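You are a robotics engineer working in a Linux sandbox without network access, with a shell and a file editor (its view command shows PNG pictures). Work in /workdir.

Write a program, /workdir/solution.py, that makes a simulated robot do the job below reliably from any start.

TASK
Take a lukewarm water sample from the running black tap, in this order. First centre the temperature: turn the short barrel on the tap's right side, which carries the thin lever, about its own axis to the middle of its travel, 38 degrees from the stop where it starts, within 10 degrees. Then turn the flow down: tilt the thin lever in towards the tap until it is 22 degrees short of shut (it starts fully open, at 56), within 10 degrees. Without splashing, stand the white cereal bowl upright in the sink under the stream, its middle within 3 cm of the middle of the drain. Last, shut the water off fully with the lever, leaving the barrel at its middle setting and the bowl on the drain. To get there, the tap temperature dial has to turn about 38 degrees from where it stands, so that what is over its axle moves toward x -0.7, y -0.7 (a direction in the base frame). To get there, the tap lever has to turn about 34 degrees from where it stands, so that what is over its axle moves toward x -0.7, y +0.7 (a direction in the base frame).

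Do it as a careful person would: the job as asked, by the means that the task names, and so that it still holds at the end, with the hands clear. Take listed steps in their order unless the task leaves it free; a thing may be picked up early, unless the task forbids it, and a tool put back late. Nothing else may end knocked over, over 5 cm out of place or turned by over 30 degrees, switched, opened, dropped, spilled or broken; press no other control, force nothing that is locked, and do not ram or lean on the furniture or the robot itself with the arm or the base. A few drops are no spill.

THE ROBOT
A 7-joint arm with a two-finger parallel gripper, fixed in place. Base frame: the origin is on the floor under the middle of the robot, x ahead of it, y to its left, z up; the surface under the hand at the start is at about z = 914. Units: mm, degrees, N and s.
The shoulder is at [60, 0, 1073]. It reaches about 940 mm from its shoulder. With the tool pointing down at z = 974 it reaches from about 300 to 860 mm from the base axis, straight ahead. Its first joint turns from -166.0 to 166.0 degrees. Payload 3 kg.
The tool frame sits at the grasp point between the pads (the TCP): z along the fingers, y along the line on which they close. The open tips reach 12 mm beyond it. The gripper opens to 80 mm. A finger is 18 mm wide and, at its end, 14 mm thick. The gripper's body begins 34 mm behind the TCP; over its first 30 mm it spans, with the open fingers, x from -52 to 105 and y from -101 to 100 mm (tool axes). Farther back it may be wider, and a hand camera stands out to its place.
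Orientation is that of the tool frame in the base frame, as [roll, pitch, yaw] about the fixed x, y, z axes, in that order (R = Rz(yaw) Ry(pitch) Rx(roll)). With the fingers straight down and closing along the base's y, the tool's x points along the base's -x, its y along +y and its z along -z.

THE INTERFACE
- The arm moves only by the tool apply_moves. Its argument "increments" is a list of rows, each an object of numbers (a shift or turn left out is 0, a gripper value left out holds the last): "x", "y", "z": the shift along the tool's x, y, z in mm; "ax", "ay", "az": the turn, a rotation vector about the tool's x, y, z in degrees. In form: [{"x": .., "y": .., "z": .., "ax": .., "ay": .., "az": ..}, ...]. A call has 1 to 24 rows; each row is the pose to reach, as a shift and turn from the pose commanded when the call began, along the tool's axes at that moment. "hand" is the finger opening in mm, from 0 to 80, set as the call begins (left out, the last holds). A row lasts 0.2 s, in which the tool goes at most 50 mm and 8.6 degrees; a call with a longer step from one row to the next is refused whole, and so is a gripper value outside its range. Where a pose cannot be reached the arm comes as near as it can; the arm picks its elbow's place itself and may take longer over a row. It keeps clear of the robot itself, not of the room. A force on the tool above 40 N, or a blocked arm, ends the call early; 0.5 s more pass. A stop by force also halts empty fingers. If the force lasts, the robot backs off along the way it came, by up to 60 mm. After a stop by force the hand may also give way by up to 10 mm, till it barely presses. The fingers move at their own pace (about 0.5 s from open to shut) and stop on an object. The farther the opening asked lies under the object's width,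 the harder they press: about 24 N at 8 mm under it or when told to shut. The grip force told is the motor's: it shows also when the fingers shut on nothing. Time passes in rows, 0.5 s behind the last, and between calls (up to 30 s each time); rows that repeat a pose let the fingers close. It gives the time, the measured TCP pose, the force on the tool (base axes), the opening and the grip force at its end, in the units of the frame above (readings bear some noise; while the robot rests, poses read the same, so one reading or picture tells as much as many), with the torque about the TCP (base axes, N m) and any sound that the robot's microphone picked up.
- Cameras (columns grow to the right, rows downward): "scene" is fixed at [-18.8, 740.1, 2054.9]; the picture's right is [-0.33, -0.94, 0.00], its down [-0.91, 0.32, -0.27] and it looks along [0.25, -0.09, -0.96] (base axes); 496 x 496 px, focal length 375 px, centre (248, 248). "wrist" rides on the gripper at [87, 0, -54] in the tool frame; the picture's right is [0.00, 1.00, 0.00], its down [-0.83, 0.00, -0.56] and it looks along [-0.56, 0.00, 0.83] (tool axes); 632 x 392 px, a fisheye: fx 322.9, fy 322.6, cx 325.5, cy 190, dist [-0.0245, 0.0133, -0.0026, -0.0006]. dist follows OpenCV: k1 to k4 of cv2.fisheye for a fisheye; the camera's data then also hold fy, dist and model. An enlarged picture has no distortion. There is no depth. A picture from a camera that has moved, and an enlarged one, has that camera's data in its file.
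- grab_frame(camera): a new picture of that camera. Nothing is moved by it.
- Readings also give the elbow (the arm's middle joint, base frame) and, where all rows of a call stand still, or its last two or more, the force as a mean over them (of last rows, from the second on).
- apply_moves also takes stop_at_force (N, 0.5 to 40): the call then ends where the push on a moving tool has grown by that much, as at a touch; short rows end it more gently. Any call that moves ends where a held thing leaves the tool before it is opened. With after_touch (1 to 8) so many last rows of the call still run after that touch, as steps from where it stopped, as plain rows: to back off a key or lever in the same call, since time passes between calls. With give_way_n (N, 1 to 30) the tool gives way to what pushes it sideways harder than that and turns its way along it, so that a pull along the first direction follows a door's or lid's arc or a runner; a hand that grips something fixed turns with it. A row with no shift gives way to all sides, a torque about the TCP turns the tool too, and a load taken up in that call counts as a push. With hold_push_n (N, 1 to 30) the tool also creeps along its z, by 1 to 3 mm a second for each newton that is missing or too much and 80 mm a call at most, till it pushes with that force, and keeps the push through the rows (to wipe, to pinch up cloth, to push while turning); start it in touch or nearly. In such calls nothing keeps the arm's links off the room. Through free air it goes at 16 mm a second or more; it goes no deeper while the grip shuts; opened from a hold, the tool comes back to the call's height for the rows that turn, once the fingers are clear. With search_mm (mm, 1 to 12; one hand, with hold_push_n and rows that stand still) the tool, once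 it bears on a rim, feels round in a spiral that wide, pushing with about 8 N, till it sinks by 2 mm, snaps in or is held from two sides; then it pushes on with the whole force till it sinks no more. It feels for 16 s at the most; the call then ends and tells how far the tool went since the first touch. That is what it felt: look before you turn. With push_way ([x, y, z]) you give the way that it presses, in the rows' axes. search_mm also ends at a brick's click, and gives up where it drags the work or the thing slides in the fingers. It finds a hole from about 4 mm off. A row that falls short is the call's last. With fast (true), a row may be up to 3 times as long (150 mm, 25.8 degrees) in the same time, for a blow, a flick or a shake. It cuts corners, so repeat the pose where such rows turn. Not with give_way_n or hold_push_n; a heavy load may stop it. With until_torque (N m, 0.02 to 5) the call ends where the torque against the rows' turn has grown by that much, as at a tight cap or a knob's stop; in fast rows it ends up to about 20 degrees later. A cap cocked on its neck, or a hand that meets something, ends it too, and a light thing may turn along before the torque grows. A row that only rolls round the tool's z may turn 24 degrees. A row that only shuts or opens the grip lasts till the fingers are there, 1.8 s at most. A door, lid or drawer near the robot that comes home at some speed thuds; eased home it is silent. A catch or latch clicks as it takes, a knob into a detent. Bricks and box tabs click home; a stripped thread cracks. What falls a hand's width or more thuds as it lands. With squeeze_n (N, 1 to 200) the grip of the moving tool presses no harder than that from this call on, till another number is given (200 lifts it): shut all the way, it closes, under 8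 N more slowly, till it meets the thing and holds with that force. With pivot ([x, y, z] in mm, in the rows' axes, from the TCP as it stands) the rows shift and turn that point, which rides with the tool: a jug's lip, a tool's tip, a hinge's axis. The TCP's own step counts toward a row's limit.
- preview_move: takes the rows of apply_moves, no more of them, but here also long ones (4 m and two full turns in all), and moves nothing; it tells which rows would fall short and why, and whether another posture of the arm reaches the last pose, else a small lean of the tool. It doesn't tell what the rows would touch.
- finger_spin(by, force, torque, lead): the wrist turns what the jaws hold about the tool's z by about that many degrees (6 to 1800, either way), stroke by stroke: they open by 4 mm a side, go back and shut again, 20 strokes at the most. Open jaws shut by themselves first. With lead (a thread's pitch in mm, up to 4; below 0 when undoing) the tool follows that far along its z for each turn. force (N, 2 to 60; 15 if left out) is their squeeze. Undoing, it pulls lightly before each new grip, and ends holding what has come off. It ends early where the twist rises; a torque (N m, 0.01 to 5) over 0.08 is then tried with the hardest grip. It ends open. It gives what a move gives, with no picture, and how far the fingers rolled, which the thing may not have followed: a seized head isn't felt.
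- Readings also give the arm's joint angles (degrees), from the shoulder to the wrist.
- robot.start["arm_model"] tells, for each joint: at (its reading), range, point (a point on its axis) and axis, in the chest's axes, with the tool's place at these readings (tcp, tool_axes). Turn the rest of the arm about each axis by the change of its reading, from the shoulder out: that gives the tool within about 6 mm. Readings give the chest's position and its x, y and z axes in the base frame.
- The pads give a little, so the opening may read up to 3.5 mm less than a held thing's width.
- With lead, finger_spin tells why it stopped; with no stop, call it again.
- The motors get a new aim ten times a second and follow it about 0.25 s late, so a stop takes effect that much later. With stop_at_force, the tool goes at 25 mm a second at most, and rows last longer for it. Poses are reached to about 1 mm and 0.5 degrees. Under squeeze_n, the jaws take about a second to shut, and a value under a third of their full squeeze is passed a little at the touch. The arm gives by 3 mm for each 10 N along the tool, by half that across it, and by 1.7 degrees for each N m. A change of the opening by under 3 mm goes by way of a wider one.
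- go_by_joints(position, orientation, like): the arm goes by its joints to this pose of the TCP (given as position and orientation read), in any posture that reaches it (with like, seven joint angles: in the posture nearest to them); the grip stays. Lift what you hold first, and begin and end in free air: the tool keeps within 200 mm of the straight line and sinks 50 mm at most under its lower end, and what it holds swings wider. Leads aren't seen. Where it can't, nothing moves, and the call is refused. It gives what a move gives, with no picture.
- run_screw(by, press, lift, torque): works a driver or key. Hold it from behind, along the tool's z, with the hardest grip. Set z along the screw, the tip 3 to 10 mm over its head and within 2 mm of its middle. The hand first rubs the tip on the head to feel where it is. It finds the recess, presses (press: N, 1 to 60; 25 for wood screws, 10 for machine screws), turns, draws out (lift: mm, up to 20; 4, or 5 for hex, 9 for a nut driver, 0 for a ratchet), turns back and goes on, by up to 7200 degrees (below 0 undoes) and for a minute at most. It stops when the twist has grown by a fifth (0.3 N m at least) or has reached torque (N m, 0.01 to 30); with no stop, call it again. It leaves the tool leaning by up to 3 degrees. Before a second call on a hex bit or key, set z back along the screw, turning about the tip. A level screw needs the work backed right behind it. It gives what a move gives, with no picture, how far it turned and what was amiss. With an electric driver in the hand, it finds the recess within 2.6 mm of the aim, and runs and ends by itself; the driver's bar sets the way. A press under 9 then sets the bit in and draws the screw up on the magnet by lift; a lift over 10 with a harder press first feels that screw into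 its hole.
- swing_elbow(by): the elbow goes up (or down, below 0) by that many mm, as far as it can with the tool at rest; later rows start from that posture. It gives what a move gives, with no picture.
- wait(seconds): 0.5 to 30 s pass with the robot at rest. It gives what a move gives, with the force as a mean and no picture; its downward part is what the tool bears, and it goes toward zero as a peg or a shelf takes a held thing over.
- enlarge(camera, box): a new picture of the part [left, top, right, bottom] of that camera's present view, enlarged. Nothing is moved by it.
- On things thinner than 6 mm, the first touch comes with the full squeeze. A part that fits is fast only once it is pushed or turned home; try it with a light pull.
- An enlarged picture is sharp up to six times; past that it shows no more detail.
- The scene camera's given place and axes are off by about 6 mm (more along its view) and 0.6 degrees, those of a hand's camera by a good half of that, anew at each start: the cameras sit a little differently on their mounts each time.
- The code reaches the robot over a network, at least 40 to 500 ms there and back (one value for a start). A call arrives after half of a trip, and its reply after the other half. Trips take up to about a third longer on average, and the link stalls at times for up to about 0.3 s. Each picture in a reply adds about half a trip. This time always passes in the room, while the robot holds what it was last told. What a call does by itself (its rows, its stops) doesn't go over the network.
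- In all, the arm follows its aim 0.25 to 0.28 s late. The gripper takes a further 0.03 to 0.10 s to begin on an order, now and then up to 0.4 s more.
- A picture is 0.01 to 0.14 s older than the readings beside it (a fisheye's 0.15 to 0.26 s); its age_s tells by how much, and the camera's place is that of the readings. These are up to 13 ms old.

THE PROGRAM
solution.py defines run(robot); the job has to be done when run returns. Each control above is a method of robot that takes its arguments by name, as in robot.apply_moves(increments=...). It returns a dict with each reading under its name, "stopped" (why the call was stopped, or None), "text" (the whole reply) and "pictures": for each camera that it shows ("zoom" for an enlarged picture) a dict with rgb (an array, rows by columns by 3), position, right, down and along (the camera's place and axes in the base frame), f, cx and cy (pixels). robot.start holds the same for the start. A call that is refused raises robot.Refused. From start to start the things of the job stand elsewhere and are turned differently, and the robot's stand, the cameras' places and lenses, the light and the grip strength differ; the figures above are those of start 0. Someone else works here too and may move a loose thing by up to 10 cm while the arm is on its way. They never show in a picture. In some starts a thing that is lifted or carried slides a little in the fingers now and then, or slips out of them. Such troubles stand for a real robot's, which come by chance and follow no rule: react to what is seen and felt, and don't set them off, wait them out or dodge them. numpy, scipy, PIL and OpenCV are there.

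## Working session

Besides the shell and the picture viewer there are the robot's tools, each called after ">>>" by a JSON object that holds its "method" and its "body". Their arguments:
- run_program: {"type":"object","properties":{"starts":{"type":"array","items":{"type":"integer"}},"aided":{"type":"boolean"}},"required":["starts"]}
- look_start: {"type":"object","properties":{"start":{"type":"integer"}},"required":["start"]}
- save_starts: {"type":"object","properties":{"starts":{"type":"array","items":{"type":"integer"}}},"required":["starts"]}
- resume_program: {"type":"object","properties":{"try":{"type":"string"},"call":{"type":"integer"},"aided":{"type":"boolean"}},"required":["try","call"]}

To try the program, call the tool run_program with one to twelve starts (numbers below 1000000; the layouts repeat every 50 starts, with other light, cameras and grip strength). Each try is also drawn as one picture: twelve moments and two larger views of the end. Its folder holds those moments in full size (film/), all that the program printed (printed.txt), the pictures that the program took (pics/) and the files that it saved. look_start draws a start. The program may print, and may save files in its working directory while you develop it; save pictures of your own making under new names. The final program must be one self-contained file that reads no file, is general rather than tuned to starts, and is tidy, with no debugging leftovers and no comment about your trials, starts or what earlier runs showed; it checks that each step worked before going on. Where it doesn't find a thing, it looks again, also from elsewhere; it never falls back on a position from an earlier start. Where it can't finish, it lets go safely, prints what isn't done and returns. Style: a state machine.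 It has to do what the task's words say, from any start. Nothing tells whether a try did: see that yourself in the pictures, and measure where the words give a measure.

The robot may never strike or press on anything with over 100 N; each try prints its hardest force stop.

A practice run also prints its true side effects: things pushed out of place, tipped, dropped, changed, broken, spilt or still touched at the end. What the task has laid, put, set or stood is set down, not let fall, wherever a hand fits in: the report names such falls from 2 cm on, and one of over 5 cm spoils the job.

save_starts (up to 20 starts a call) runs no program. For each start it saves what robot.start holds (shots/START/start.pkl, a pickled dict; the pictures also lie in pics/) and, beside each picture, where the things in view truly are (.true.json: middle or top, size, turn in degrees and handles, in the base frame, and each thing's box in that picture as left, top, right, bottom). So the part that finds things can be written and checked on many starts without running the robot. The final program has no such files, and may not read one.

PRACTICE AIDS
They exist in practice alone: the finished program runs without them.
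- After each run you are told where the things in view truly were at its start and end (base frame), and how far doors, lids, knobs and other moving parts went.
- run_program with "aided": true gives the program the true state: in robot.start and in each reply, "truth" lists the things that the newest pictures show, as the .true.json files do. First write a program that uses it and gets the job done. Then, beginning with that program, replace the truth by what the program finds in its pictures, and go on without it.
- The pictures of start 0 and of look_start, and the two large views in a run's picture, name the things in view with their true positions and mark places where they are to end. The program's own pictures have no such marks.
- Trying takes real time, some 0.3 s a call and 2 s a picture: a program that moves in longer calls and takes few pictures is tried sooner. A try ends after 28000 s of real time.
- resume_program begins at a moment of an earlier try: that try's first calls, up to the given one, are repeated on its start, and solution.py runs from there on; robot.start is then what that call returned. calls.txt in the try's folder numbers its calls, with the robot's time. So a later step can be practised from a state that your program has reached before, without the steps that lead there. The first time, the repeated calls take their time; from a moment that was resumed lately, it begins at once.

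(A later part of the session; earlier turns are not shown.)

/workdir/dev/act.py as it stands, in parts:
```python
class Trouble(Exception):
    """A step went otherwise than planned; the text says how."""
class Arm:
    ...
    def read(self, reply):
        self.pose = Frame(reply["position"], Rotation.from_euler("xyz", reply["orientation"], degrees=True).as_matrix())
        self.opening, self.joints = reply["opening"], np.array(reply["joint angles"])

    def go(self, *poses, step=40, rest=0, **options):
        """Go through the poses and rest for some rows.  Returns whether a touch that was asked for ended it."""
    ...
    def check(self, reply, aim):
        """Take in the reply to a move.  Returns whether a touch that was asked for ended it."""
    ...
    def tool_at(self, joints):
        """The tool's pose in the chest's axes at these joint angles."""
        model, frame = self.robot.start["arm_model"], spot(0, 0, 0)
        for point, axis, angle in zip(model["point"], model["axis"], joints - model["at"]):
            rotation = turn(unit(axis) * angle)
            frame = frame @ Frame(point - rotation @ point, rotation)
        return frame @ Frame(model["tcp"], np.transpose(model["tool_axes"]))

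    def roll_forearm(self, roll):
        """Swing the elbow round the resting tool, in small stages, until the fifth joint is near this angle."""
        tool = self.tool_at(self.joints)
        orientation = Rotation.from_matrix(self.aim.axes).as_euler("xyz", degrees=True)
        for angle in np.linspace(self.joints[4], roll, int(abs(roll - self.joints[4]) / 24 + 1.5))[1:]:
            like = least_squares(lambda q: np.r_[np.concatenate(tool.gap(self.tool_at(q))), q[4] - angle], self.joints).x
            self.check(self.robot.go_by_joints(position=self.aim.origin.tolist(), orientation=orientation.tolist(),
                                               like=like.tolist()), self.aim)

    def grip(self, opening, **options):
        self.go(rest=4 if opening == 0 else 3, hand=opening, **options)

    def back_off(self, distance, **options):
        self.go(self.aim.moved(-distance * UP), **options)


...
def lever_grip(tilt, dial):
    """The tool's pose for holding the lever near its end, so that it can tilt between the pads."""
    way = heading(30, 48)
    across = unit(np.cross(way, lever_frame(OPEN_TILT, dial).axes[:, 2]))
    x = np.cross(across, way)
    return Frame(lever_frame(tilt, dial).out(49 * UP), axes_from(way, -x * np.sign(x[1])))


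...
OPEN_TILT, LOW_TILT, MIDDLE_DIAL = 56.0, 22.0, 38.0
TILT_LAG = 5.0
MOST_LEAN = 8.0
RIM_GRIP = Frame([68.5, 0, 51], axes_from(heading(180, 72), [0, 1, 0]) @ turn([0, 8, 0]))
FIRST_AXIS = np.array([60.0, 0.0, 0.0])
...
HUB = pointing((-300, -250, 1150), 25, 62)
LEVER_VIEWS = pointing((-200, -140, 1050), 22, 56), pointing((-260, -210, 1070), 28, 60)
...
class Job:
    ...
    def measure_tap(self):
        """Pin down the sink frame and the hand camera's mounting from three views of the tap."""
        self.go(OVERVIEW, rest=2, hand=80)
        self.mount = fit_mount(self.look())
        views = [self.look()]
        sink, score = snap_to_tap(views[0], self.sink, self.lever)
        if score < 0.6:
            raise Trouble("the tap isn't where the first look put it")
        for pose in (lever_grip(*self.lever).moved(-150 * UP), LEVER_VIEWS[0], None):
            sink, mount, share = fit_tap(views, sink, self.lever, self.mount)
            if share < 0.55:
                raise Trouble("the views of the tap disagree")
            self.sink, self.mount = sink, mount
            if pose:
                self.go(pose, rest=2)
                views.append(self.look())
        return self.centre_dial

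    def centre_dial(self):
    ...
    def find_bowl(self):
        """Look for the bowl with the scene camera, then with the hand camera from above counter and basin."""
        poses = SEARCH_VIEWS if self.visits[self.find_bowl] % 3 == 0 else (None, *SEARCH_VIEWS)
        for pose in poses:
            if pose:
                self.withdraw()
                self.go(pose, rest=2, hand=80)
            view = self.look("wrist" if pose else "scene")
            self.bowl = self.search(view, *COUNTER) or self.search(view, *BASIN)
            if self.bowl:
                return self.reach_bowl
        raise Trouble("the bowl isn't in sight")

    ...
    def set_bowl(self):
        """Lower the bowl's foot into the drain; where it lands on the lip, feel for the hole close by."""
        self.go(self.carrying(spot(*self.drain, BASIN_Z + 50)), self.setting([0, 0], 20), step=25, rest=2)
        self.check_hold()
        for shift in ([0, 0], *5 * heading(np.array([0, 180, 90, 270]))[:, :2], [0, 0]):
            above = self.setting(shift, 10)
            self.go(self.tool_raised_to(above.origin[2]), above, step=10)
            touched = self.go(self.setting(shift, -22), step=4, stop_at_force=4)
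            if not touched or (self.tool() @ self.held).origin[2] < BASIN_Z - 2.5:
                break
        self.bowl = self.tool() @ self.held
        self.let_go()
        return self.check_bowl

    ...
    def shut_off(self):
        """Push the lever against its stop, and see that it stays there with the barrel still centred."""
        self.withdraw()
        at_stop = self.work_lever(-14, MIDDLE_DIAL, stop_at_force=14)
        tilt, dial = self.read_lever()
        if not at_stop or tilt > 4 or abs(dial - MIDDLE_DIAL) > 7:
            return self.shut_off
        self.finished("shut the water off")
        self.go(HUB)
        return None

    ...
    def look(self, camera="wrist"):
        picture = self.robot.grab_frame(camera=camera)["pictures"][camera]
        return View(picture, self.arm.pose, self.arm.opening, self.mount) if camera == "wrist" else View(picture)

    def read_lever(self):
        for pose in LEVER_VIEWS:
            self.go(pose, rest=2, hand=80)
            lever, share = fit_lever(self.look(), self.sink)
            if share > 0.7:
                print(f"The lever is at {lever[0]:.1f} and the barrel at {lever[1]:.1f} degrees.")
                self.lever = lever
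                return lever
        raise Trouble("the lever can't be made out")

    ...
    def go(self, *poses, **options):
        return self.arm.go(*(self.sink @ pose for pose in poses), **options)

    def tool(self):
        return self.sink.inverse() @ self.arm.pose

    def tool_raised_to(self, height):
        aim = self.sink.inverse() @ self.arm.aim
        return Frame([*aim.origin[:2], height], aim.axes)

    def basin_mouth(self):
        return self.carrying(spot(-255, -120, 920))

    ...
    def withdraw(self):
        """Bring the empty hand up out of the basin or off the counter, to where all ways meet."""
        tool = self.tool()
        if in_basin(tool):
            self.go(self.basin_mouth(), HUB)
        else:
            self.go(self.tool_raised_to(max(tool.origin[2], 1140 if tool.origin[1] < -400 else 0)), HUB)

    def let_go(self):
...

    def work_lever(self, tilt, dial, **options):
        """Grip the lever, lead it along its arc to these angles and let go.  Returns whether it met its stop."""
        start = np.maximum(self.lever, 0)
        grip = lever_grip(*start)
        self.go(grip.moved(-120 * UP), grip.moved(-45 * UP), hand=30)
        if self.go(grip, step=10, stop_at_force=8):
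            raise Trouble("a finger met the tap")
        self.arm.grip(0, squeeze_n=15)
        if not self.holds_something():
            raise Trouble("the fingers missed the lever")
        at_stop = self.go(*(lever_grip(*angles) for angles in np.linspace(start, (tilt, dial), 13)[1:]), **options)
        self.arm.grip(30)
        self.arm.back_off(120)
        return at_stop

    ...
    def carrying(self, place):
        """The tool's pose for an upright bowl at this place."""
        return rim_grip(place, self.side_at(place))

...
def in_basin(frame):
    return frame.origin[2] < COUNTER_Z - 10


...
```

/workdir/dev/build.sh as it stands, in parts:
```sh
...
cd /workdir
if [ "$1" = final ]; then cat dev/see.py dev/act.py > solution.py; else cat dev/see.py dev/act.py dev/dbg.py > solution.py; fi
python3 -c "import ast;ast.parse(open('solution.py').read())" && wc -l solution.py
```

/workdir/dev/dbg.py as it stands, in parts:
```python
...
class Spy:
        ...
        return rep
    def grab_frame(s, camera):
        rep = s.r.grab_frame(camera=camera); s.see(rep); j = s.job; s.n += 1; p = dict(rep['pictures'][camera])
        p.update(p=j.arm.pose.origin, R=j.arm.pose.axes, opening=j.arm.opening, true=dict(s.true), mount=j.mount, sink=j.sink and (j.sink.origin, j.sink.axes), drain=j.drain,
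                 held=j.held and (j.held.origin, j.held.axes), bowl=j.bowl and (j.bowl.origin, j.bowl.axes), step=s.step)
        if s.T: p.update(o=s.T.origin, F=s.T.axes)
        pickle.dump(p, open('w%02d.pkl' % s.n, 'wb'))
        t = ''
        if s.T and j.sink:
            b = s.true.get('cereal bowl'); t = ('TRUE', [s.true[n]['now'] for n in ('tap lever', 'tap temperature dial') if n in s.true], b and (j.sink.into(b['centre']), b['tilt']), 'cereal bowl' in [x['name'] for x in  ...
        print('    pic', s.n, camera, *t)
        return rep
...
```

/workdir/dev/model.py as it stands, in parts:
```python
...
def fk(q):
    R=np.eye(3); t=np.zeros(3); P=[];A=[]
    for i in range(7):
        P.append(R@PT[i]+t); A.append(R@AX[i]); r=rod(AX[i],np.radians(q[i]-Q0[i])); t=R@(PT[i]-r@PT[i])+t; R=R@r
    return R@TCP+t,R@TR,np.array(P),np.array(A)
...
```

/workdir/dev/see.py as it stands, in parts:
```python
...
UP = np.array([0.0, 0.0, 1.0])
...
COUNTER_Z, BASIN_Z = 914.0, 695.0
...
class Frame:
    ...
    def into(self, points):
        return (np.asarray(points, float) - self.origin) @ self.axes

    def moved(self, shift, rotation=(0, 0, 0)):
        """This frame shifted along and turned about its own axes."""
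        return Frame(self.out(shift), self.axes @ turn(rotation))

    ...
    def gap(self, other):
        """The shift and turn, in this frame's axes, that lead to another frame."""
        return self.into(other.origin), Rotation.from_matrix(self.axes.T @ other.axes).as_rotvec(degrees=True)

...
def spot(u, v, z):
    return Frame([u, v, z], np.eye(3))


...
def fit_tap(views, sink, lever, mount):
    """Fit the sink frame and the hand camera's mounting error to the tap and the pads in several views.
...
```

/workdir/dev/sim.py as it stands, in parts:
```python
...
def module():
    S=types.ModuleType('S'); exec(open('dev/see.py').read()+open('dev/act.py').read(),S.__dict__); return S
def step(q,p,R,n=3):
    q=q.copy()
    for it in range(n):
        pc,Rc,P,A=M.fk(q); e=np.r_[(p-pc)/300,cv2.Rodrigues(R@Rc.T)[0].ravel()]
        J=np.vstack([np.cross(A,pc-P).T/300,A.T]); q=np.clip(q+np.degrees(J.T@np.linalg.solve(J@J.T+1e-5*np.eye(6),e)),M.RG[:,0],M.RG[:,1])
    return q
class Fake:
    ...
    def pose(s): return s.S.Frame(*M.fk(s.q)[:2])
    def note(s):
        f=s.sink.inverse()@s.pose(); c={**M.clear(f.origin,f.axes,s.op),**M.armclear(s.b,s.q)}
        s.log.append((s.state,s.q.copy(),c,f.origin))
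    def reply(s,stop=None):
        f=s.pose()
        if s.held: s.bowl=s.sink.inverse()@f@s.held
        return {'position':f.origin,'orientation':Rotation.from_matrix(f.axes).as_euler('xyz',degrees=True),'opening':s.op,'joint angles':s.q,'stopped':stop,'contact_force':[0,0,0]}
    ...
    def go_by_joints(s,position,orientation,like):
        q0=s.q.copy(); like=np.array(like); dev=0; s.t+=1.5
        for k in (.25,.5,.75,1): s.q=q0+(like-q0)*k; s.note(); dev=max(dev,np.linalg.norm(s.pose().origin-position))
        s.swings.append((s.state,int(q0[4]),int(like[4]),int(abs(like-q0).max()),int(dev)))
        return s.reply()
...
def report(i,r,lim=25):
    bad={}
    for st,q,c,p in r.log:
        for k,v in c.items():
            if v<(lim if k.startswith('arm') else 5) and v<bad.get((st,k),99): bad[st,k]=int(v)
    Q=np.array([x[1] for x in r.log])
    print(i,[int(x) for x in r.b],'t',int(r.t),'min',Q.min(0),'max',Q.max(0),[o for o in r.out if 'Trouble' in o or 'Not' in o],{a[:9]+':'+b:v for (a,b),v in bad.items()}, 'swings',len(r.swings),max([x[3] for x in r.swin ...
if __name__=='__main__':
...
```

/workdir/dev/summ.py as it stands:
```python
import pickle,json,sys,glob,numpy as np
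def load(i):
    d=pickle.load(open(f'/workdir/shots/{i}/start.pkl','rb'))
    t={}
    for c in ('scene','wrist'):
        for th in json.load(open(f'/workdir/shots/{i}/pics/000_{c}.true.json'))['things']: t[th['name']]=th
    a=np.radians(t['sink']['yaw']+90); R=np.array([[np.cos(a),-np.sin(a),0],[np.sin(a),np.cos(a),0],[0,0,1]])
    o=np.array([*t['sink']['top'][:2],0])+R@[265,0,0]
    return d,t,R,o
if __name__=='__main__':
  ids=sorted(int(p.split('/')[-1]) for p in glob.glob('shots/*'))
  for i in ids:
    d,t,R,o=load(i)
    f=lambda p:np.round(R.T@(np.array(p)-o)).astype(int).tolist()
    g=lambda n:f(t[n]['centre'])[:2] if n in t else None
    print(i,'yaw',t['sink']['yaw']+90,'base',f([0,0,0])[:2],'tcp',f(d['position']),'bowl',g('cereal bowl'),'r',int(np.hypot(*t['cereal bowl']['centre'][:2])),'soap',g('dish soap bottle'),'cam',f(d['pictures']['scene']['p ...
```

```bash
cd /workdir; python3 - <<'EOF'
s=open('dev/act.py').read()
s=s.replace("""        for pose in (lever_grip(*self.lever).moved(-150 * UP), LEVER_VIEWS[0], None):
            sink, mount, share = fit_tap(views, sink, self.lever, self.mount)
            if share < 0.55:
                raise Trouble("the views of the tap disagree")
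            self.sink, self.mount = sink, mount
            if pose:
                self.go(pose, rest=2)
                views.append(self.look())
        return self.centre_dial
""","""        self.refit_tap(views, sink)
        self.face_tap()
        views.append(self.look())
        self.refit_tap(views, self.sink)
        self.go(lever_grip(*self.lever).moved(-150 * UP), rest=2)
        self.refit_tap(views + [self.look()], self.sink)
        return self.centre_dial
""")
s=s.replace("""    def read_lever(self):
""","""    def refit_tap(self, views, sink):
        sink, mount, share = fit_tap(views, sink, self.lever, self.mount)
        if share < 0.55:
            raise Trouble("the views of the tap disagree")
        self.sink, self.mount = sink, mount

    def read_lever(self):
""")
s=s.replace("""    def work_lever(self, tilt, dial, **options):
        \"\"\"Grip the lever, lead it along its arc to these angles and let go.  Returns whether it met its stop.\"\"\"
""","""    def face_tap(self):
        \"\"\"Come before the tap, with the forearm rolled so that it will pass clear of the spout.\"\"\"
        self.go(LEVER_VIEWS[0], rest=2, hand=80)
        self.arm.roll_forearm(ROLL_AT_TAP)

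    def work_lever(self, tilt, dial, **options):
        \"\"\"Grip the lever, lead it along its arc to these angles and let go.  Returns whether it met its stop.\"\"\"
        self.face_tap()
""")
s=s.replace("""        self.withdraw()
        at_stop =""","""        if in_basin(self.tool()):
            self.go(self.basin_mouth())
        at_stop =""").replace("""        self.go(HUB)
        return None""","""        self.go(LEVER_VIEWS[1])
        return None""")
s=s.replace("""        self.go(self.carrying(spot(*self.drain, BASIN_Z + 50)), self.setting""","""        self.arm.roll_forearm(ROLL_AT_DRAIN)
        self.go(self.carrying(spot(*self.drain, BASIN_Z + 50)), self.setting""")
s=s.replace("TILT_LAG = 5.0\n","TILT_LAG = 5.0\nROLL_AT_TAP, ROLL_AT_DRAIN = -30.0, -40.0\n")
open('dev/act.py','w').write(s)
EOF
python3 dev/sim.py 27 7 0 6 10 33 1 3 31 > /tmp/a.txt & python3 dev/sim.py 4 5 11 14 8 19 2 18 > /tmp/b.txt; wait; grep -h "^[0-9]" /tmp/a.txt /tmp/b.txt | sed "s/'set_bowl:stream': [-0-9]*,\?//"
```

```text
27 [-854, -449, -45] t 113 min [ -89.  -46.  -25.   68.  -67.   14. -124.] max [  3.  60.  72. 157.  27.  76.  24.] [] { 'set_bowl:arm_counter': 18} swings 4 38 29
7 [-855, -450, 0] t 112 min [ -30.  -42.   -7.   69.  -65.   15. -112.] max [ 36.  60.  63. 161.  19.  81.  28.] [] { 'set_bowl:arm_counter': 18} swings 3 35 22
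0 [-854, -449, 45] t 108 min [  24.  -37.  -25.   54.  -51.   16. -106.] max [ 75.  70.  46. 159.  15.  79.  32.] [] { 'set_bowl:arm_counter': 17} swings 0 0 0
6 [-854, -350, 45] t 112 min [  -6.  -41.  -10.   70.  -68.   14. -126.] max [ 77.  61.  75. 157.  34.  73.  43.] [] { 'set_bowl:arm_counter': 21} swings 3 51 31
10 [-854, -250, 45] t 115 min [-87. -44. -21.  78. -78.  12. -86.] max [ 80.  63. 121. 149.  22.  75.  46.] [] {} swings 5 74 43
33 [-805, -599, -45] t 110 min [-44. -40. -30.  61. -42.  18. -97.] max [ 17.  69.  34. 160.   0.  75.  38.] [] {'set_bowl:arm_counter': 13,  'check_bow:arm_counter': 23} swings 1 25 6
1 [-804, -499, -45] t 105 min [-58. -46. -16.  81. -47.  12. -90.] max [-11.  57.  39. 159.   8.  85.  25.] [] {} swings 0 0 0
3 [-805, -500, 0] t 107 min [  0. -46. -46.  80. -44.  12. -87.] max [ 46.  58.  29. 159.  -0.  69.  31.] [] { 'set_bowl:arm_counter': 16} swings 0 0 0
31 [-755, -650, -90] t 107 min [-78. -36. -12.  51. -41.  18. -80.] max [-22.  74.  24. 160.  -1.  82.  41.] [] {'set_bowl:arm_counter': 9,  'check_bow:arm_counter': 23} swings 1 19 3
4 [-755, -649, -45] t 105 min [-37. -38.  -0.  60. -43.  19. -65.] max [  2.  69.  30. 160.   0.  81.  49.] [] { 'set_bowl:arm_counter': 20} swings 0 0 0
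5 [-755, -650, 0] t 107 min [ 22. -36.  -7.  43. -36.  20. -66.] max [ 58.  78.  19. 159.  -1.  95.  51.] [] { 'set_bowl:arm_counter': 6, 'check_bow:arm_counter': 21} swings 0 0 0
11 [-755, -650, 0] t 107 min [ 29. -37. -25.  44. -33.  17. -73.] max [ 74.  77.  12. 161.  -3.  75.  69.] [] {'set_bowl:arm_counter': 6,  'check_bow:arm_counter': 21} swings 1 21 4
14 [-755, -600, -45] t 106 min [-34. -44.  -4.  76. -37.  12. -76.] max [  6.  60.  23. 160.  -1.  95.  51.] [] { 'set_bowl:arm_counter': 19} swings 0 0 0
8 [-755, -600, 0] t 107 min [ 17. -41. -31.  69. -44.  15. -69.] max [ 57.  64.  20. 159.  -1.  81.  47.] [] {'set_bowl:arm_counter': 16,  'check_bow:arm_counter': 23} swings 0 0 0
19 [-755, -550, 0] t 106 min [ 20. -51. -44.  82. -35.   9. -90.] max [ 82.  57.  13. 160.   4.  76.  72.] [] { 'set_bowl:arm_counter': 22} swings 1 40 7
2 [-705, -650, 0] t 105 min [ 17. -40.   4.  60. -48.  19. -55.] max [ 55.  69.  27. 161.   2.  80.  60.] [] {} swings 0 0 0
18 [-705, -650, 0] t 111 min [-11. -47. -43.  60. -59.  14. -65.] max [ 77.  70.  63. 159.  16.  84.  69.] [] {} swings 2 69 41
```

```bash
cd /workdir; python3 - <<'EOF'
s=open('dev/act.py').read()
a=s.index("    def roll_forearm"); b=s.index("    def grip(self")
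s=s[:a]+'''    def roll_forearm(self, roll):
        """Swing the elbow round the resting tool, in small stages, until the fifth joint is down to this angle."""
        def misses(joints):
            return np.r_[10 * np.concatenate(tool.gap(self.tool_at(joints))), joints[4] - roll]

        for _ in range(8):
            if self.joints[4] < roll + 10:
                break
            tool, aim = self.tool_at(self.joints), self.aim
            like = least_squares(misses, self.joints, bounds=(self.joints - 24, self.joints + 24), max_nfev=60).x
            orientation = Rotation.from_matrix(aim.axes).as_euler("xyz", degrees=True)
            self.check(self.robot.go_by_joints(position=aim.origin.tolist(), orientation=orientation.tolist(),
                                               like=like.tolist()), aim)

'''+s[b:]
open('dev/act.py','w').write(s)
s=open('dev/sim.py').read()
s=s.replace("'swings',len(r.swings),max([x[3] for x in r.swings]+[0]),max([x[4] for x in r.swings]+[0]))","'swings',[(x[0][:5],*x[1:]) for x in r.swings])").replace("if v<(lim if k.startswith('arm') else 5) and","if (st,k)!=('set_bowl','stream') and v<(lim if k.startswith('arm') else 12) and")
open('dev/sim.py','w').write(s)
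s=open('dev/dbg.py').read()
s=s.replace("    def grab_frame(s","""    def go_by_joints(s, **k):
        rep = s.last = s.r.go_by_joints(**k); S = s.job.sink
        print('    joints t%.1f' % rep['time'], S.into(rep['position']), 'like', np.round(k['like']).astype(int).tolist(), 'q', np.round(rep['joint angles']).astype(int).tolist(), rep['stopped'] or '')
        return rep
    def grab_frame(s""")
open('dev/dbg.py','w').write(s)
EOF
python3 dev/sim.py $(seq 0 17) > /tmp/a.txt & python3 dev/sim.py $(seq 18 35) > /tmp/b.txt; wait; grep -h "^[0-9]" /tmp/a.txt /tmp/b.txt | sed 's/  */ /g'
```

```text
0 [-854, -449, 45] t 108 min [ 24. -37. -25. 54. -51. 16. -106.] max [ 75. 70. 46. 159. 15. 79. 32.] [] {'set_bowl:arm_counter': 17, 'check_bow:stream': 10} swings []
1 [-804, -499, -45] t 107 min [-77. -46. -16. 81. -62. 12. -90.] max [-24. 61. 52. 160. 20. 84. 32.] [] {'check_bow:stream': 9} swings [('lower', -19, -29, 23, 2)]
2 [-705, -650, 0] t 105 min [ 17. -40. 4. 60. -48. 19. -55.] max [ 55. 69. 27. 161. 2. 80. 60.] [] {'check_bow:stream': 11} swings []
3 [-805, -500, 0] t 107 min [ 0. -46. -46. 80. -44. 12. -87.] max [ 46. 58. 29. 159. -0. 69. 31.] [] {'set_bowl:arm_counter': 16, 'check_bow:stream': 11} swings []
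4 [-755, -649, -45] t 105 min [-37. -38. -0. 60. -43. 19. -65.] max [ 2. 69. 30. 160. 0. 81. 49.] [] {'set_bowl:arm_counter': 20, 'check_bow:stream': 9} swings []
5 [-755, -650, 0] t 107 min [ 22. -36. -7. 43. -36. 20. -66.] max [ 58. 78. 19. 159. -1. 95. 51.] [] {'set_bowl:arm_counter': 6, 'check_bow:stream': 10, 'check_bow:arm_counter': 21} swings []
6 [-854, -350, 45] t 110 min [ -41. -41. -10. 70. -70. 14. -125.] max [ 72. 66. 104. 157. 28. 73. 43.] [] {'check_bow:stream': 10} swings [('measu', 1, -13, 23, 1), ('measu', -13, -28, 23, 3)]
7 [-855, -450, 0] t 110 min [ -24. -42. -15. 70. -60. 15. -105.] max [ 29. 64. 51. 161. 16. 81. 30.] [] {'check_bow:stream': 9} swings [('measu', -10, -23, 24, 2)]
8 [-755, -600, 0] t 107 min [ 17. -41. -31. 69. -44. 15. -69.] max [ 57. 64. 20. 159. -1. 81. 47.] [] {'set_bowl:arm_counter': 16, 'check_bow:stream': 11, 'check_bow:arm_counter': 23} swings []
9 [-805, -500, 0] t 109 min [ -8. -49. -30. 80. -49. 11. -91.] max [ 65. 59. 33. 161. 4. 86. 60.] [] {'check_bow:stream': 8} swings [('measu', -9, -20, 23, 2), ('lower', -18, -28, 23, 1)]
10 [-854, -250, 45] t 122 min [-187. -51. -21. 78. -68. 9. -120.] max [ 80. 62. 245. 150. 51. 75. 46.] [] {'set_bowl:arm_counter': 18, 'check_bow:stream': 9, 'shut_off:arm_neck': -11, 'shut_off:arm_stream': 7} swings [('measu', 22, 10, 23, 1), ('measu', 10, 0, 23, 1), ('measu', 0, -14, 24, 2), ('measu', -14, -30, 15, 3), ('set_b', -8, -29, 23, 7), ('set_b', -29, -40, 16, 3), ('shut_', 23, 11, 23, 1), ('shut_', 11, 0, 23, 1), ('shut_', 0, -11, 23, 2), ('shut_', -11, -30, 20, 5)]
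11 [-755, -650, 0] t 108 min [ 24. -37. -21. 44. -41. 19. -67.] max [ 74. 78. 21. 161. -3. 75. 69.] [] {'set_bowl:arm_counter': 13, 'check_bow:stream': 10} swings [('measu', -19, -30, 17, 3), ('set_b', -27, -39, 14, 4)]
12 [-755, -650, 0] t 108 min [ 24. -41. -35. 43. -50. 18. -71.] max [ 68. 78. 21. 160. -3. 75. 62.] [] {'set_bowl:arm_counter': 11, 'check_bow:stream': 11} swings [('set_b', -18, -40, 23, 10)]
13 [-755, -649, -45] t 105 min [-34. -41. -2. 61. -41. 18. -66.] max [ 4. 69. 28. 160. 1. 76. 48.] [] {'set_bowl:arm_counter': 17, 'check_bow:stream': 10} swings []
14 [-755, -600, -45] t 106 min [-34. -44. -4. 76. -37. 12. -76.] max [ 6. 60. 23. 160. -1. 95. 51.] [] {'set_bowl:arm_counter': 19, 'check_bow:stream': 10} swings []
15 [-705, -650, 0] t 105 min [ -3. -45. 7. 59. -67. 24. -46.] max [ 44. 73. 56. 160. 10. 86. 65.] [] {'check_bow:stream': 10} swings []
16 [-705, -650, 0] t 106 min [ 27. -38. -13. 60. -44. 15. -62.] max [ 69. 69. 22. 160. -3. 88. 58.] [] {'check_bow:stream': 8} swings [('set_b', -23, -40, 19, 8)]
17 [-854, -449, 45] t 107 min [ 25. -42. -15. 54. -51. 16. -96.] max [ 76. 70. 45. 161. 14. 81. 31.] [] {'set_bowl:arm_counter': 17, 'check_bow:stream': 10} swings []
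18 [-705, -650, 0] t 108 min [-97. -47. 1. 57. -81. 30. -44.] max [ 38. 78. 134. 156. 16. 97. 71.] [] {'check_bow:stream': 11} swings []
19 [-755, -550, 0] t 108 min [ 18. -51. -44. 82. -40. 9. -90.] max [ 82. 58. 18. 159. 4. 79. 72.] [] {'check_bow:stream': 9} swings [('lower', -15, -25, 23, 3), ('set_b', -24, -39, 20, 6)]
20 [-755, -550, 0] t 106 min [-17. -51. 0. 80. -62. 18. -61.] max [ 30. 63. 53. 163. 16. 77. 51.] [] {'check_bow:stream': 10} swings []
21 [-755, -600, 0] t 111 min [ 20. -42. -31. 68. -40. 12. -78.] max [ 75. 65. 19. 159. -3. 83. 70.] [] {'set_bowl:arm_counter': 23, 'check_bow:stream': 10} swings [('lower', -16, -28, 23, 3), ('set_b', -28, -40, 14, 3)]
22 [-805, -500, 0] t 105 min [-38. -48. -2. 77. -69. 17. -64.] max [ 20. 66. 70. 162. 27. 83. 46.] [] {'check_bow:stream': 10} swings []
23 [-805, -500, 0] t 109 min [ -4. -51. -39. 80. -42. 12. -82.] max [ 72. 58. 33. 160. 0. 83. 66.] [] {'set_bowl:arm_counter': 22, 'check_bow:stream': 10} swings [('measu', -4, -17, 23, 3), ('measu', -17, -27, 23, 2)]
24 [-705, -650, 0] t 107 min [ 27. -38. -11. 60. -44. 16. -60.] max [ 65. 69. 22. 160. -2. 83. 58.] [] {'check_bow:stream': 10} swings [('set_b', -27, -39, 15, 2)]
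25 [-854, -350, 45] t 111 min [ -3. -42. -15. 70. -64. 14. -137.] max [ 77. 63. 68. 156. 32. 80. 47.] [] {'check_bow:stream': 10} swings [('measu', 3, -11, 23, 1), ('measu', -11, -26, 23, 2)]
26 [-805, -500, 0] t 107 min [ -9. -46. -16. 79. -45. 13. -80.] max [ 37. 59. 39. 161. 6. 82. 34.] [] {'set_bowl:arm_counter': 24, 'check_bow:stream': 10} swings []
27 [-854, -449, -45] t 111 min [-126. -46. -25. 70. -71. 14. -123.] max [ 3. 67. 100. 157. 27. 76. 34.] [] {'check_bow:stream': 10} swings [('measu', 10, -6, 23, 2), ('measu', -6, -20, 23, 2), ('lower', -17, -30, 18, 3)]
28 [-755, -600, 0] t 107 min [ 20. -41. -26. 68. -43. 13. -74.] max [ 66. 65. 20. 160. -2. 81. 54.] [] {'set_bowl:arm_counter': 24, 'check_bow:stream': 10} swings [('set_b', -22, -40, 21, 7)]
29 [-755, -649, -45] t 105 min [-27. -38. -15. 62. -38. 17. -70.] max [ 12. 68. 20. 159. -1. 73. 44.] [] {'set_bowl:arm_counter': 12, 'check_bow:stream': 10, 'check_bow:arm_counter': 21} swings []
30 [-705, -650, 0] t 108 min [ 35. -43. -40. 60. -52. 13. -66.] max [ 81. 69. 12. 159. -3. 78. 72.] [] {'set_bowl:arm_counter': 23, 'check_bow:stream': 11} swings [('set_b', -12, -33, 24, 10)]
31 [-755, -650, -90] t 107 min [-83. -36. -9. 51. -40. 20. -75.] max [-22. 74. 30. 160. -1. 82. 41.] [] {'set_bowl:arm_counter': 8, 'check_bow:stream': 10, 'check_bow:arm_counter': 22} swings [('measu', -19, -30, 16, 2)]
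32 [-755, -550, 0] t 108 min [ 23. -49. -47. 82. -57. 9. -86.] max [ 75. 57. 12. 159. -2. 84. 59.] [] {'set_bowl:arm_counter': 22, 'check_bow:stream': 11} swings [('set_b', -16, -35, 23, 8)]
33 [-805, -599, -45] t 110 min [-43. -40. -33. 61. -41. 18. -97.] max [ 17. 69. 33. 160. -1. 75. 38.] [] {'set_bowl:arm_counter': 13, 'check_bow:stream': 10, 'check_bow:arm_counter': 22} swings [('measu', -14, -29, 24, 5)]
34 [-854, -449, -45] t 111 min [-128. -41. -13. 69. -70. 14. -128.] max [ -9. 67. 102. 157. 24. 73. 32.] [] {'check_bow:stream': 10} swings [('measu', 2, -12, 23, 2), ('measu', -12, -27, 23, 4)]
35 [-755, -600, 0] t 108 min [ 20. -42. -25. 68. -40. 14. -71.] max [ 76. 65. 20. 160. -3. 91. 71.] [] {'set_bowl:arm_counter': 23, 'check_bow:stream': 11} swings [('measu', -19, -29, 20, 1), ('set_b', -29, -40, 12, 1)]
```

```bash
cd /workdir; python3 - <<'EOF'
s=open('dev/act.py').read()
s=s.replace('''    def grip(self, opening''','''    def raise_elbow(self):
        self.check(self.robot.swing_elbow(by=300), self.aim)

    def grip(self, opening''')
s=s.replace('''            self.go(self.basin_mouth(), HUB)
        else:
            self.go(self.tool_raised_to(max(tool.origin[2], 1140 if tool.origin[1] < -400 else 0)), HUB)
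''','''            self.go(self.basin_mouth())
            self.arm.raise_elbow()
            self.go(HUB)
        else:
            self.go(self.tool_raised_to(max(tool.origin[2], 1140 if tool.origin[1] < -400 else 0)), HUB)
''')
open('dev/act.py','w').write(s)
s=open('dev/sim.py').read()
s=s.replace("    def go_by_joints","""    def swing_elbow(s,by):
        f=s.pose(); q0=s.q.copy(); s.t+=1.5
        for it in range(150):
            pc,Rc,P,A=M.fk(s.q); J=np.vstack([np.cross(A,pc-P).T/300,A.T]); n=np.linalg.svd(J)[2][-1]
            g=np.cross(A[:3],P[3]-P[:3])[:,2]@n[:3]
            if abs(g)<3: break
            s.q=step(s.q+n*np.sign(g)*min(2,abs(g)/5),f.origin,f.axes,2)
            if it%5==0: s.note()
        s.swings.append(('up',int(q0[2]),int(s.q[2]),int(s.q[1]))); return s.reply()
    def go_by_joints""")
s=s.replace("(st,k)!=('set_bowl','stream')","(st,k) not in (('set_bowl','stream'),('check_bowl','stream'))")
open('dev/sim.py','w').write(s)
s=open('dev/dbg.py').read()
s=s.replace("    def grab_frame(s","""    def swing_elbow(s, **k):
        rep = s.last = s.r.swing_elbow(**k); S = s.job.sink
        print('    elbow t%.1f' % rep['time'], S.into(rep['position']), 'q', np.round(rep['joint angles']).astype(int).tolist(), rep['stopped'] or '', rep['text'][:150].replace(chr(10), ' '))
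        return rep
    def grab_frame(s""")
open('dev/dbg.py','w').write(s)
EOF
python3 dev/sim.py 0 1 6 10 7 9 11 12 15 18 > /tmp/a.txt & python3 dev/sim.py 19 22 25 27 30 31 33 34 35 > /tmp/b.txt; wait; grep -h "^[0-9]" /tmp/a.txt /tmp/b.txt | sed 's/  */ /g'
```

```text
0 [-854, -449, 45] t 112 min [ 24. -38. -50. 54. -49. 18. -93.] max [ 88. 67. 46. 158. 15. 79. 30.] [] {'set_bowl:arm_counter': 7, 'check_bow:arm_counter': 21} swings [('up', 30, 6, 18), ('shut_', -13, -29, 23, 4)]
1 [-804, -499, -45] t 109 min [-66. -46. -16. 81. -57. 12. -90.] max [-14. 57. 49. 160. 9. 84. 31.] [] {} swings [('lower', -19, -29, 23, 2), ('up', 44, 22, 10)]
6 [-854, -350, 45] t 114 min [ 1. -41. -35. 70. -60. 14. -122.] max [ 72. 60. 64. 156. 30. 73. 43.] [] {'set_bowl:arm_counter': 24} swings [('measu', 1, -13, 23, 1), ('measu', -13, -28, 23, 3), ('up', 49, 17, 11), ('shut_', -11, -27, 23, 4)]
10 [-854, -250, 45] t 115 min [ -57. -44. -21. 78. -73. 13. -132.] max [ 80. 62. 109. 155. 31. 75. 46.] [] {} swings [('measu', 22, 10, 23, 1), ('measu', 10, 0, 23, 1), ('measu', 0, -14, 24, 2), ('measu', -14, -30, 15, 3), ('up', 72, 50, 5)]
7 [-855, -450, 0] t 112 min [ -19. -42. -31. 70. -49. 15. -110.] max [ 30. 61. 47. 160. 10. 81. 24.] [] {'set_bowl:arm_counter': 23} swings [('measu', -10, -23, 24, 2), ('up', 28, 12, 13)]
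9 [-805, -500, 0] t 111 min [ -2. -49. -30. 81. -46. 11. -91.] max [ 65. 59. 31. 160. 0. 87. 60.] [] {'set_bowl:arm_counter': 23} swings [('measu', -9, -20, 23, 2), ('lower', -18, -28, 23, 1), ('up', 23, 16, 11)]
11 [-755, -650, 0] t 110 min [ 24. -37. -21. 43. -41. 19. -67.] max [ 74. 78. 21. 160. -3. 75. 69.] [] {'set_bowl:arm_counter': 12} swings [('measu', -19, -30, 17, 3), ('up', 7, 4, 22), ('set_b', -25, -40, 16, 5)]
12 [-755, -650, 0] t 110 min [ 24. -41. -35. 43. -50. 18. -71.] max [ 68. 78. 21. 160. -3. 75. 62.] [] {'set_bowl:arm_counter': 11} swings [('up', -4, -4, 22), ('set_b', -18, -40, 23, 10)]
15 [-705, -650, 0] t 109 min [ -3. -45. -9. 60. -67. 21. -46.] max [ 66. 69. 51. 159. 10. 90. 65.] [] {} swings [('up', 50, 6, 18), ('set_b', -26, -40, 16, 3)]
18 [-705, -650, 0] t 112 min [-12. -47. -28. 59. -77. 21. -44.] max [ 67. 70. 64. 160. 16. 84. 69.] [] {} swings [('up', 61, 6, 18), ('set_b', -25, -40, 17, 4)]
19 [-755, -550, 0] t 110 min [ 18. -51. -44. 82. -40. 9. -90.] max [ 82. 58. 18. 159. 4. 79. 72.] [] {} swings [('lower', -15, -25, 23, 3), ('up', -9, -9, 10), ('set_b', -24, -39, 20, 6)]
22 [-805, -500, 0] t 107 min [-29. -48. -2. 77. -65. 15. -64.] max [ 38. 59. 63. 160. 22. 83. 44.] [] {'set_bowl:arm_counter': 23} swings [('up', 57, 17, 11)]
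25 [-854, -350, 45] t 114 min [ 11. -42. -50. 70. -58. 14. -135.] max [ 77. 58. 60. 155. 25. 80. 47.] [] {'set_bowl:arm_counter': 21} swings [('measu', 3, -11, 23, 1), ('measu', -11, -26, 23, 2), ('up', 45, 17, 11), ('shut_', -8, -23, 23, 3)]
27 [-854, -449, -45] t 115 min [ -87. -46. -34. 70. -60. 14. -121.] max [ 3. 59. 62. 156. 26. 76. 24.] [] {'set_bowl:arm_counter': 22} swings [('measu', 10, -6, 23, 2), ('measu', -6, -20, 23, 2), ('lower', -17, -30, 18, 3), ('up', 49, 15, 12), ('shut_', -13, -29, 23, 4)]
30 [-705, -650, 0] t 110 min [ 34. -43. -39. 60. -51. 13. -66.] max [ 80. 69. 13. 159. -3. 78. 72.] [] {'set_bowl:arm_counter': 23} swings [('up', -11, -10, 18), ('set_b', -13, -34, 24, 10)]
31 [-755, -650, -90] t 109 min [-83. -36. -11. 52. -40. 20. -75.] max [-22. 73. 30. 160. -1. 82. 41.] [] {'set_bowl:arm_counter': 3, 'check_bow:arm_counter': 19} swings [('measu', -19, -30, 16, 2), ('up', 18, 5, 21)]
33 [-805, -599, -45] t 112 min [-43. -40. -49. 62. -43. 18. -96.] max [ 17. 68. 33. 159. -1. 75. 38.] [] {'set_bowl:arm_counter': 8, 'check_bow:arm_counter': 19} swings [('measu', -14, -29, 24, 5), ('up', 18, 6, 18)]
34 [-854, -449, -45] t 114 min [ -87. -41. -33. 69. -58. 14. -127.] max [ -9. 60. 62. 156. 26. 73. 23.] [] {'set_bowl:arm_counter': 23} swings [('measu', 2, -12, 23, 2), ('measu', -12, -27, 23, 4), ('up', 44, 14, 12), ('shut_', -16, -29, 19, 3)]
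35 [-755, -600, 0] t 110 min [ 20. -42. -25. 68. -40. 14. -71.] max [ 76. 65. 20. 160. -3. 91. 71.] [] {'set_bowl:arm_counter': 23} swings [('measu', -19, -29, 20, 1), ('up', 3, 3, 15), ('set_b', -29, -40, 12, 1)]
```

```bash
cd /workdir; python3 - <<'EOF'
s=open('dev/act.py').read()
a=s.index("    def roll_forearm"); b=s.index("    def grip(self")
s=s[:a]+'''    def swing(self, joint, low, high):
        """Swing the elbow round the resting tool, in small stages, until a joint's angle is about in this range."""
        def misses(joints):
            return np.r_[10 * np.concatenate(tool.gap(self.tool_at(joints))), joints[joint] - goal]

        for _ in range(8):
            tool, aim, goal = self.tool_at(self.joints), self.aim, np.clip(self.joints[joint], low, high)
            if abs(self.joints[joint] - goal) < 8:
                break
            like = least_squares(misses, self.joints, bounds=(self.joints - 24, self.joints + 24), max_nfev=60).x
            orientation = Rotation.from_matrix(aim.axes).as_euler("xyz", degrees=True)
            self.check(self.robot.go_by_joints(position=aim.origin.tolist(), orientation=orientation.tolist(),
                                               like=like.tolist()), aim)

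'''+s[b:]
s=s.replace('''            self.go(self.basin_mouth())
            self.arm.raise_elbow()
            self.go(HUB)
''','''            self.arm.swing(*ELBOW_TO_FOLD)
            self.go(self.basin_mouth(), HUB)
''')
s=s.replace("self.arm.roll_forearm(ROLL_AT_TAP)","self.arm.swing(*ELBOW_AT_TAP)").replace("self.arm.roll_forearm(ROLL_AT_DRAIN)","self.arm.swing(*ELBOW_AT_DRAIN)")
s=s.replace("ROLL_AT_TAP, ROLL_AT_DRAIN = -30.0, -40.0\n","ELBOW_AT_TAP, ELBOW_AT_DRAIN, ELBOW_TO_FOLD = (4, -70, -28), (4, -75, -44), (2, 10, 20)\n")
open('dev/act.py','w').write(s)
EOF
python3 dev/sim.py $(seq 0 17) > /tmp/a.txt & python3 dev/sim.py $(seq 18 35) > /tmp/b.txt; wait; grep -h "^[0-9]" /tmp/a.txt /tmp/b.txt | sed 's/  */ /g' | sed -E "s/\('([a-z_]{4})[a-z_]*', [-0-9]*, [-0-9]*, [0-9]*, ([0-9]*)\)/\1:\2/g"
```

```text
0 [-854, -449, 45] t 108 min [ 24. -37. -25. 54. -51. 16. -106.] max [ 75. 70. 46. 159. 15. 79. 32.] [] {'set_bowl:arm_counter': 17} swings []
1 [-804, -499, -45] t 108 min [-65. -46. -16. 81. -56. 12. -90.] max [-15. 57. 47. 160. 10. 84. 30.] [] {} swings [lowe:1, reac:2]
2 [-705, -650, 0] t 105 min [ 17. -40. 4. 60. -48. 19. -55.] max [ 55. 69. 27. 161. 2. 80. 60.] [] {} swings []
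3 [-805, -500, 0] t 107 min [ 0. -46. -46. 80. -44. 12. -87.] max [ 46. 58. 29. 159. -0. 69. 31.] [] {'set_bowl:arm_counter': 16} swings []
4 [-755, -649, -45] t 105 min [-37. -38. -0. 60. -43. 19. -65.] max [ 2. 69. 30. 160. 0. 81. 49.] [] {'set_bowl:arm_counter': 20} swings []
5 [-755, -650, 0] t 109 min [ 20. -36. -5. 42. -46. 20. -66.] max [ 58. 79. 27. 159. -1. 95. 54.] [] {'set_bowl:arm_counter': 13} swings [set_:4]
6 [-854, -350, 45] t 113 min [ 1. -41. -27. 70. -60. 14. -121.] max [ 72. 59. 65. 156. 30. 73. 43.] [] {} swings [meas:1, meas:3, reac:6, shut:2]
7 [-855, -450, 0] t 110 min [ -24. -42. -15. 70. -60. 15. -105.] max [ 29. 64. 51. 161. 16. 81. 30.] [] {} swings [meas:2]
8 [-755, -600, 0] t 109 min [ 16. -41. -31. 68. -45. 15. -69.] max [ 57. 66. 26. 159. -1. 81. 51.] [] {} swings [set_:4]
9 [-805, -500, 0] t 109 min [ -8. -49. -30. 80. -48. 11. -91.] max [ 65. 59. 32. 160. 4. 86. 60.] [] {} swings [meas:2, lowe:1]
10 [-854, -250, 45] t 118 min [ -55. -44. -21. 79. -68. 12. -128.] max [ 80. 61. 107. 155. 22. 75. 46.] [] {} swings [meas:1, meas:1, meas:2, meas:3, reac:13, shut:5, shut:0]
11 [-755, -650, 0] t 108 min [ 20. -37. -21. 43. -46. 19. -68.] max [ 74. 79. 27. 160. -3. 75. 69.] [] {'set_bowl:arm_counter': 14} swings [meas:2, set_:9]
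12 [-755, -650, 0] t 110 min [ 20. -38. -19. 42. -46. 18. -71.] max [ 67. 79. 27. 161. -3. 75. 62.] [] {'set_bowl:arm_counter': 13} swings [reac:3, set_:4]
13 [-755, -649, -45] t 105 min [-34. -41. -2. 61. -41. 18. -66.] max [ 4. 69. 28. 160. 1. 76. 48.] [] {'set_bowl:arm_counter': 17} swings []
14 [-755, -600, -45] t 106 min [-34. -44. -4. 76. -37. 12. -76.] max [ 6. 60. 23. 160. -1. 95. 51.] [] {'set_bowl:arm_counter': 19} swings []
15 [-705, -650, 0] t 107 min [ -3. -45. 7. 60. -67. 21. -46.] max [ 54. 69. 51. 160. 10. 88. 65.] [] {} swings [reac:6]
16 [-705, -650, 0] t 107 min [ 22. -38. -13. 60. -49. 15. -62.] max [ 65. 70. 28. 160. -3. 86. 60.] [] {} swings [reac:2, set_:5]
17 [-854, -449, 45] t 107 min [ 25. -42. -15. 54. -51. 16. -96.] max [ 76. 70. 45. 161. 14. 81. 31.] [] {'set_bowl:arm_counter': 17} swings []
18 [-705, -650, 0] t 110 min [-12. -47. -6. 59. -77. 22. -44.] max [ 52. 70. 64. 161. 16. 84. 69.] [] {} swings [reac:12]
19 [-755, -550, 0] t 108 min [ 20. -51. -44. 82. -38. 9. -90.] max [ 82. 57. 15. 160. 4. 75. 72.] [] {} swings [lowe:3, reac:5]
20 [-755, -550, 0] t 107 min [-17. -51. 0. 81. -61. 15. -61.] max [ 41. 59. 53. 162. 12. 77. 51.] [] {} swings [reac:4]
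21 [-755, -600, 0] t 110 min [ 16. -42. -31. 68. -45. 12. -78.] max [ 75. 66. 26. 159. -3. 83. 70.] [] {} swings [lowe:3, set_:7]
22 [-805, -500, 0] t 107 min [-29. -48. -2. 77. -65. 16. -64.] max [ 34. 59. 63. 161. 22. 83. 44.] [] {} swings [reac:11]
23 [-805, -500, 0] t 108 min [ -4. -51. -39. 80. -42. 12. -83.] max [ 72. 58. 33. 160. 0. 83. 66.] [] {'set_bowl:arm_counter': 22} swings [meas:3, meas:2]
24 [-705, -650, 0] t 107 min [ 22. -38. -11. 59. -49. 16. -60.] max [ 65. 70. 28. 160. -2. 83. 60.] [] {} swings [set_:5]
25 [-854, -350, 45] t 113 min [ 1. -42. -40. 70. -58. 14. -136.] max [ 77. 58. 64. 155. 30. 80. 47.] [] {'set_bowl:arm_counter': 24} swings [meas:1, meas:2, reac:4, shut:4]
26 [-805, -500, 0] t 107 min [ -9. -46. -16. 79. -45. 13. -80.] max [ 37. 59. 39. 161. 6. 82. 34.] [] {'set_bowl:arm_counter': 24} swings []
27 [-854, -449, -45] t 112 min [ -73. -46. -25. 70. -59. 14. -119.] max [ 3. 61. 54. 157. 18. 76. 22.] [] {} swings [meas:2, meas:2, lowe:2, reac:5]
28 [-755, -600, 0] t 109 min [ 16. -41. -18. 68. -45. 13. -74.] max [ 63. 65. 26. 161. -2. 81. 54.] [] {} swings [reac:2, set_:2]
29 [-755, -649, -45] t 107 min [-30. -38. -15. 60. -44. 17. -70.] max [ 12. 70. 26. 159. -1. 73. 49.] [] {'set_bowl:arm_counter': 21} swings [set_:5]
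30 [-705, -650, 0] t 109 min [ 22. -39. -27. 59. -49. 13. -66.] max [ 77. 70. 28. 161. -3. 78. 72.] [] {} swings [reac:6, set_:5]
31 [-755, -650, -90] t 107 min [-81. -36. -9. 51. -37. 20. -75.] max [-22. 74. 27. 160. -1. 82. 40.] [] {'set_bowl:arm_counter': 7, 'check_bow:arm_counter': 21} swings [meas:1]
32 [-755, -550, 0] t 108 min [ 21. -49. -30. 82. -40. 9. -86.] max [ 72. 57. 14. 161. -2. 84. 59.] [] {'set_bowl:arm_counter': 23} swings [reac:9]
33 [-805, -599, -45] t 110 min [-42. -40. -35. 61. -39. 18. -97.] max [ 17. 69. 31. 159. -1. 75. 37.] [] {'set_bowl:arm_counter': 12, 'check_bow:arm_counter': 22} swings [meas:5]
34 [-854, -449, -45] t 112 min [ -77. -41. -23. 69. -58. 14. -123.] max [ -9. 62. 59. 156. 20. 73. 22.] [] {} swings [meas:2, meas:4, reac:4]
35 [-755, -600, 0] t 108 min [ 23. -42. -25. 68. -36. 14. -73.] max [ 76. 64. 15. 160. -3. 90. 71.] [] {'set_bowl:arm_counter': 21} swings [meas:1, reac:1]
```

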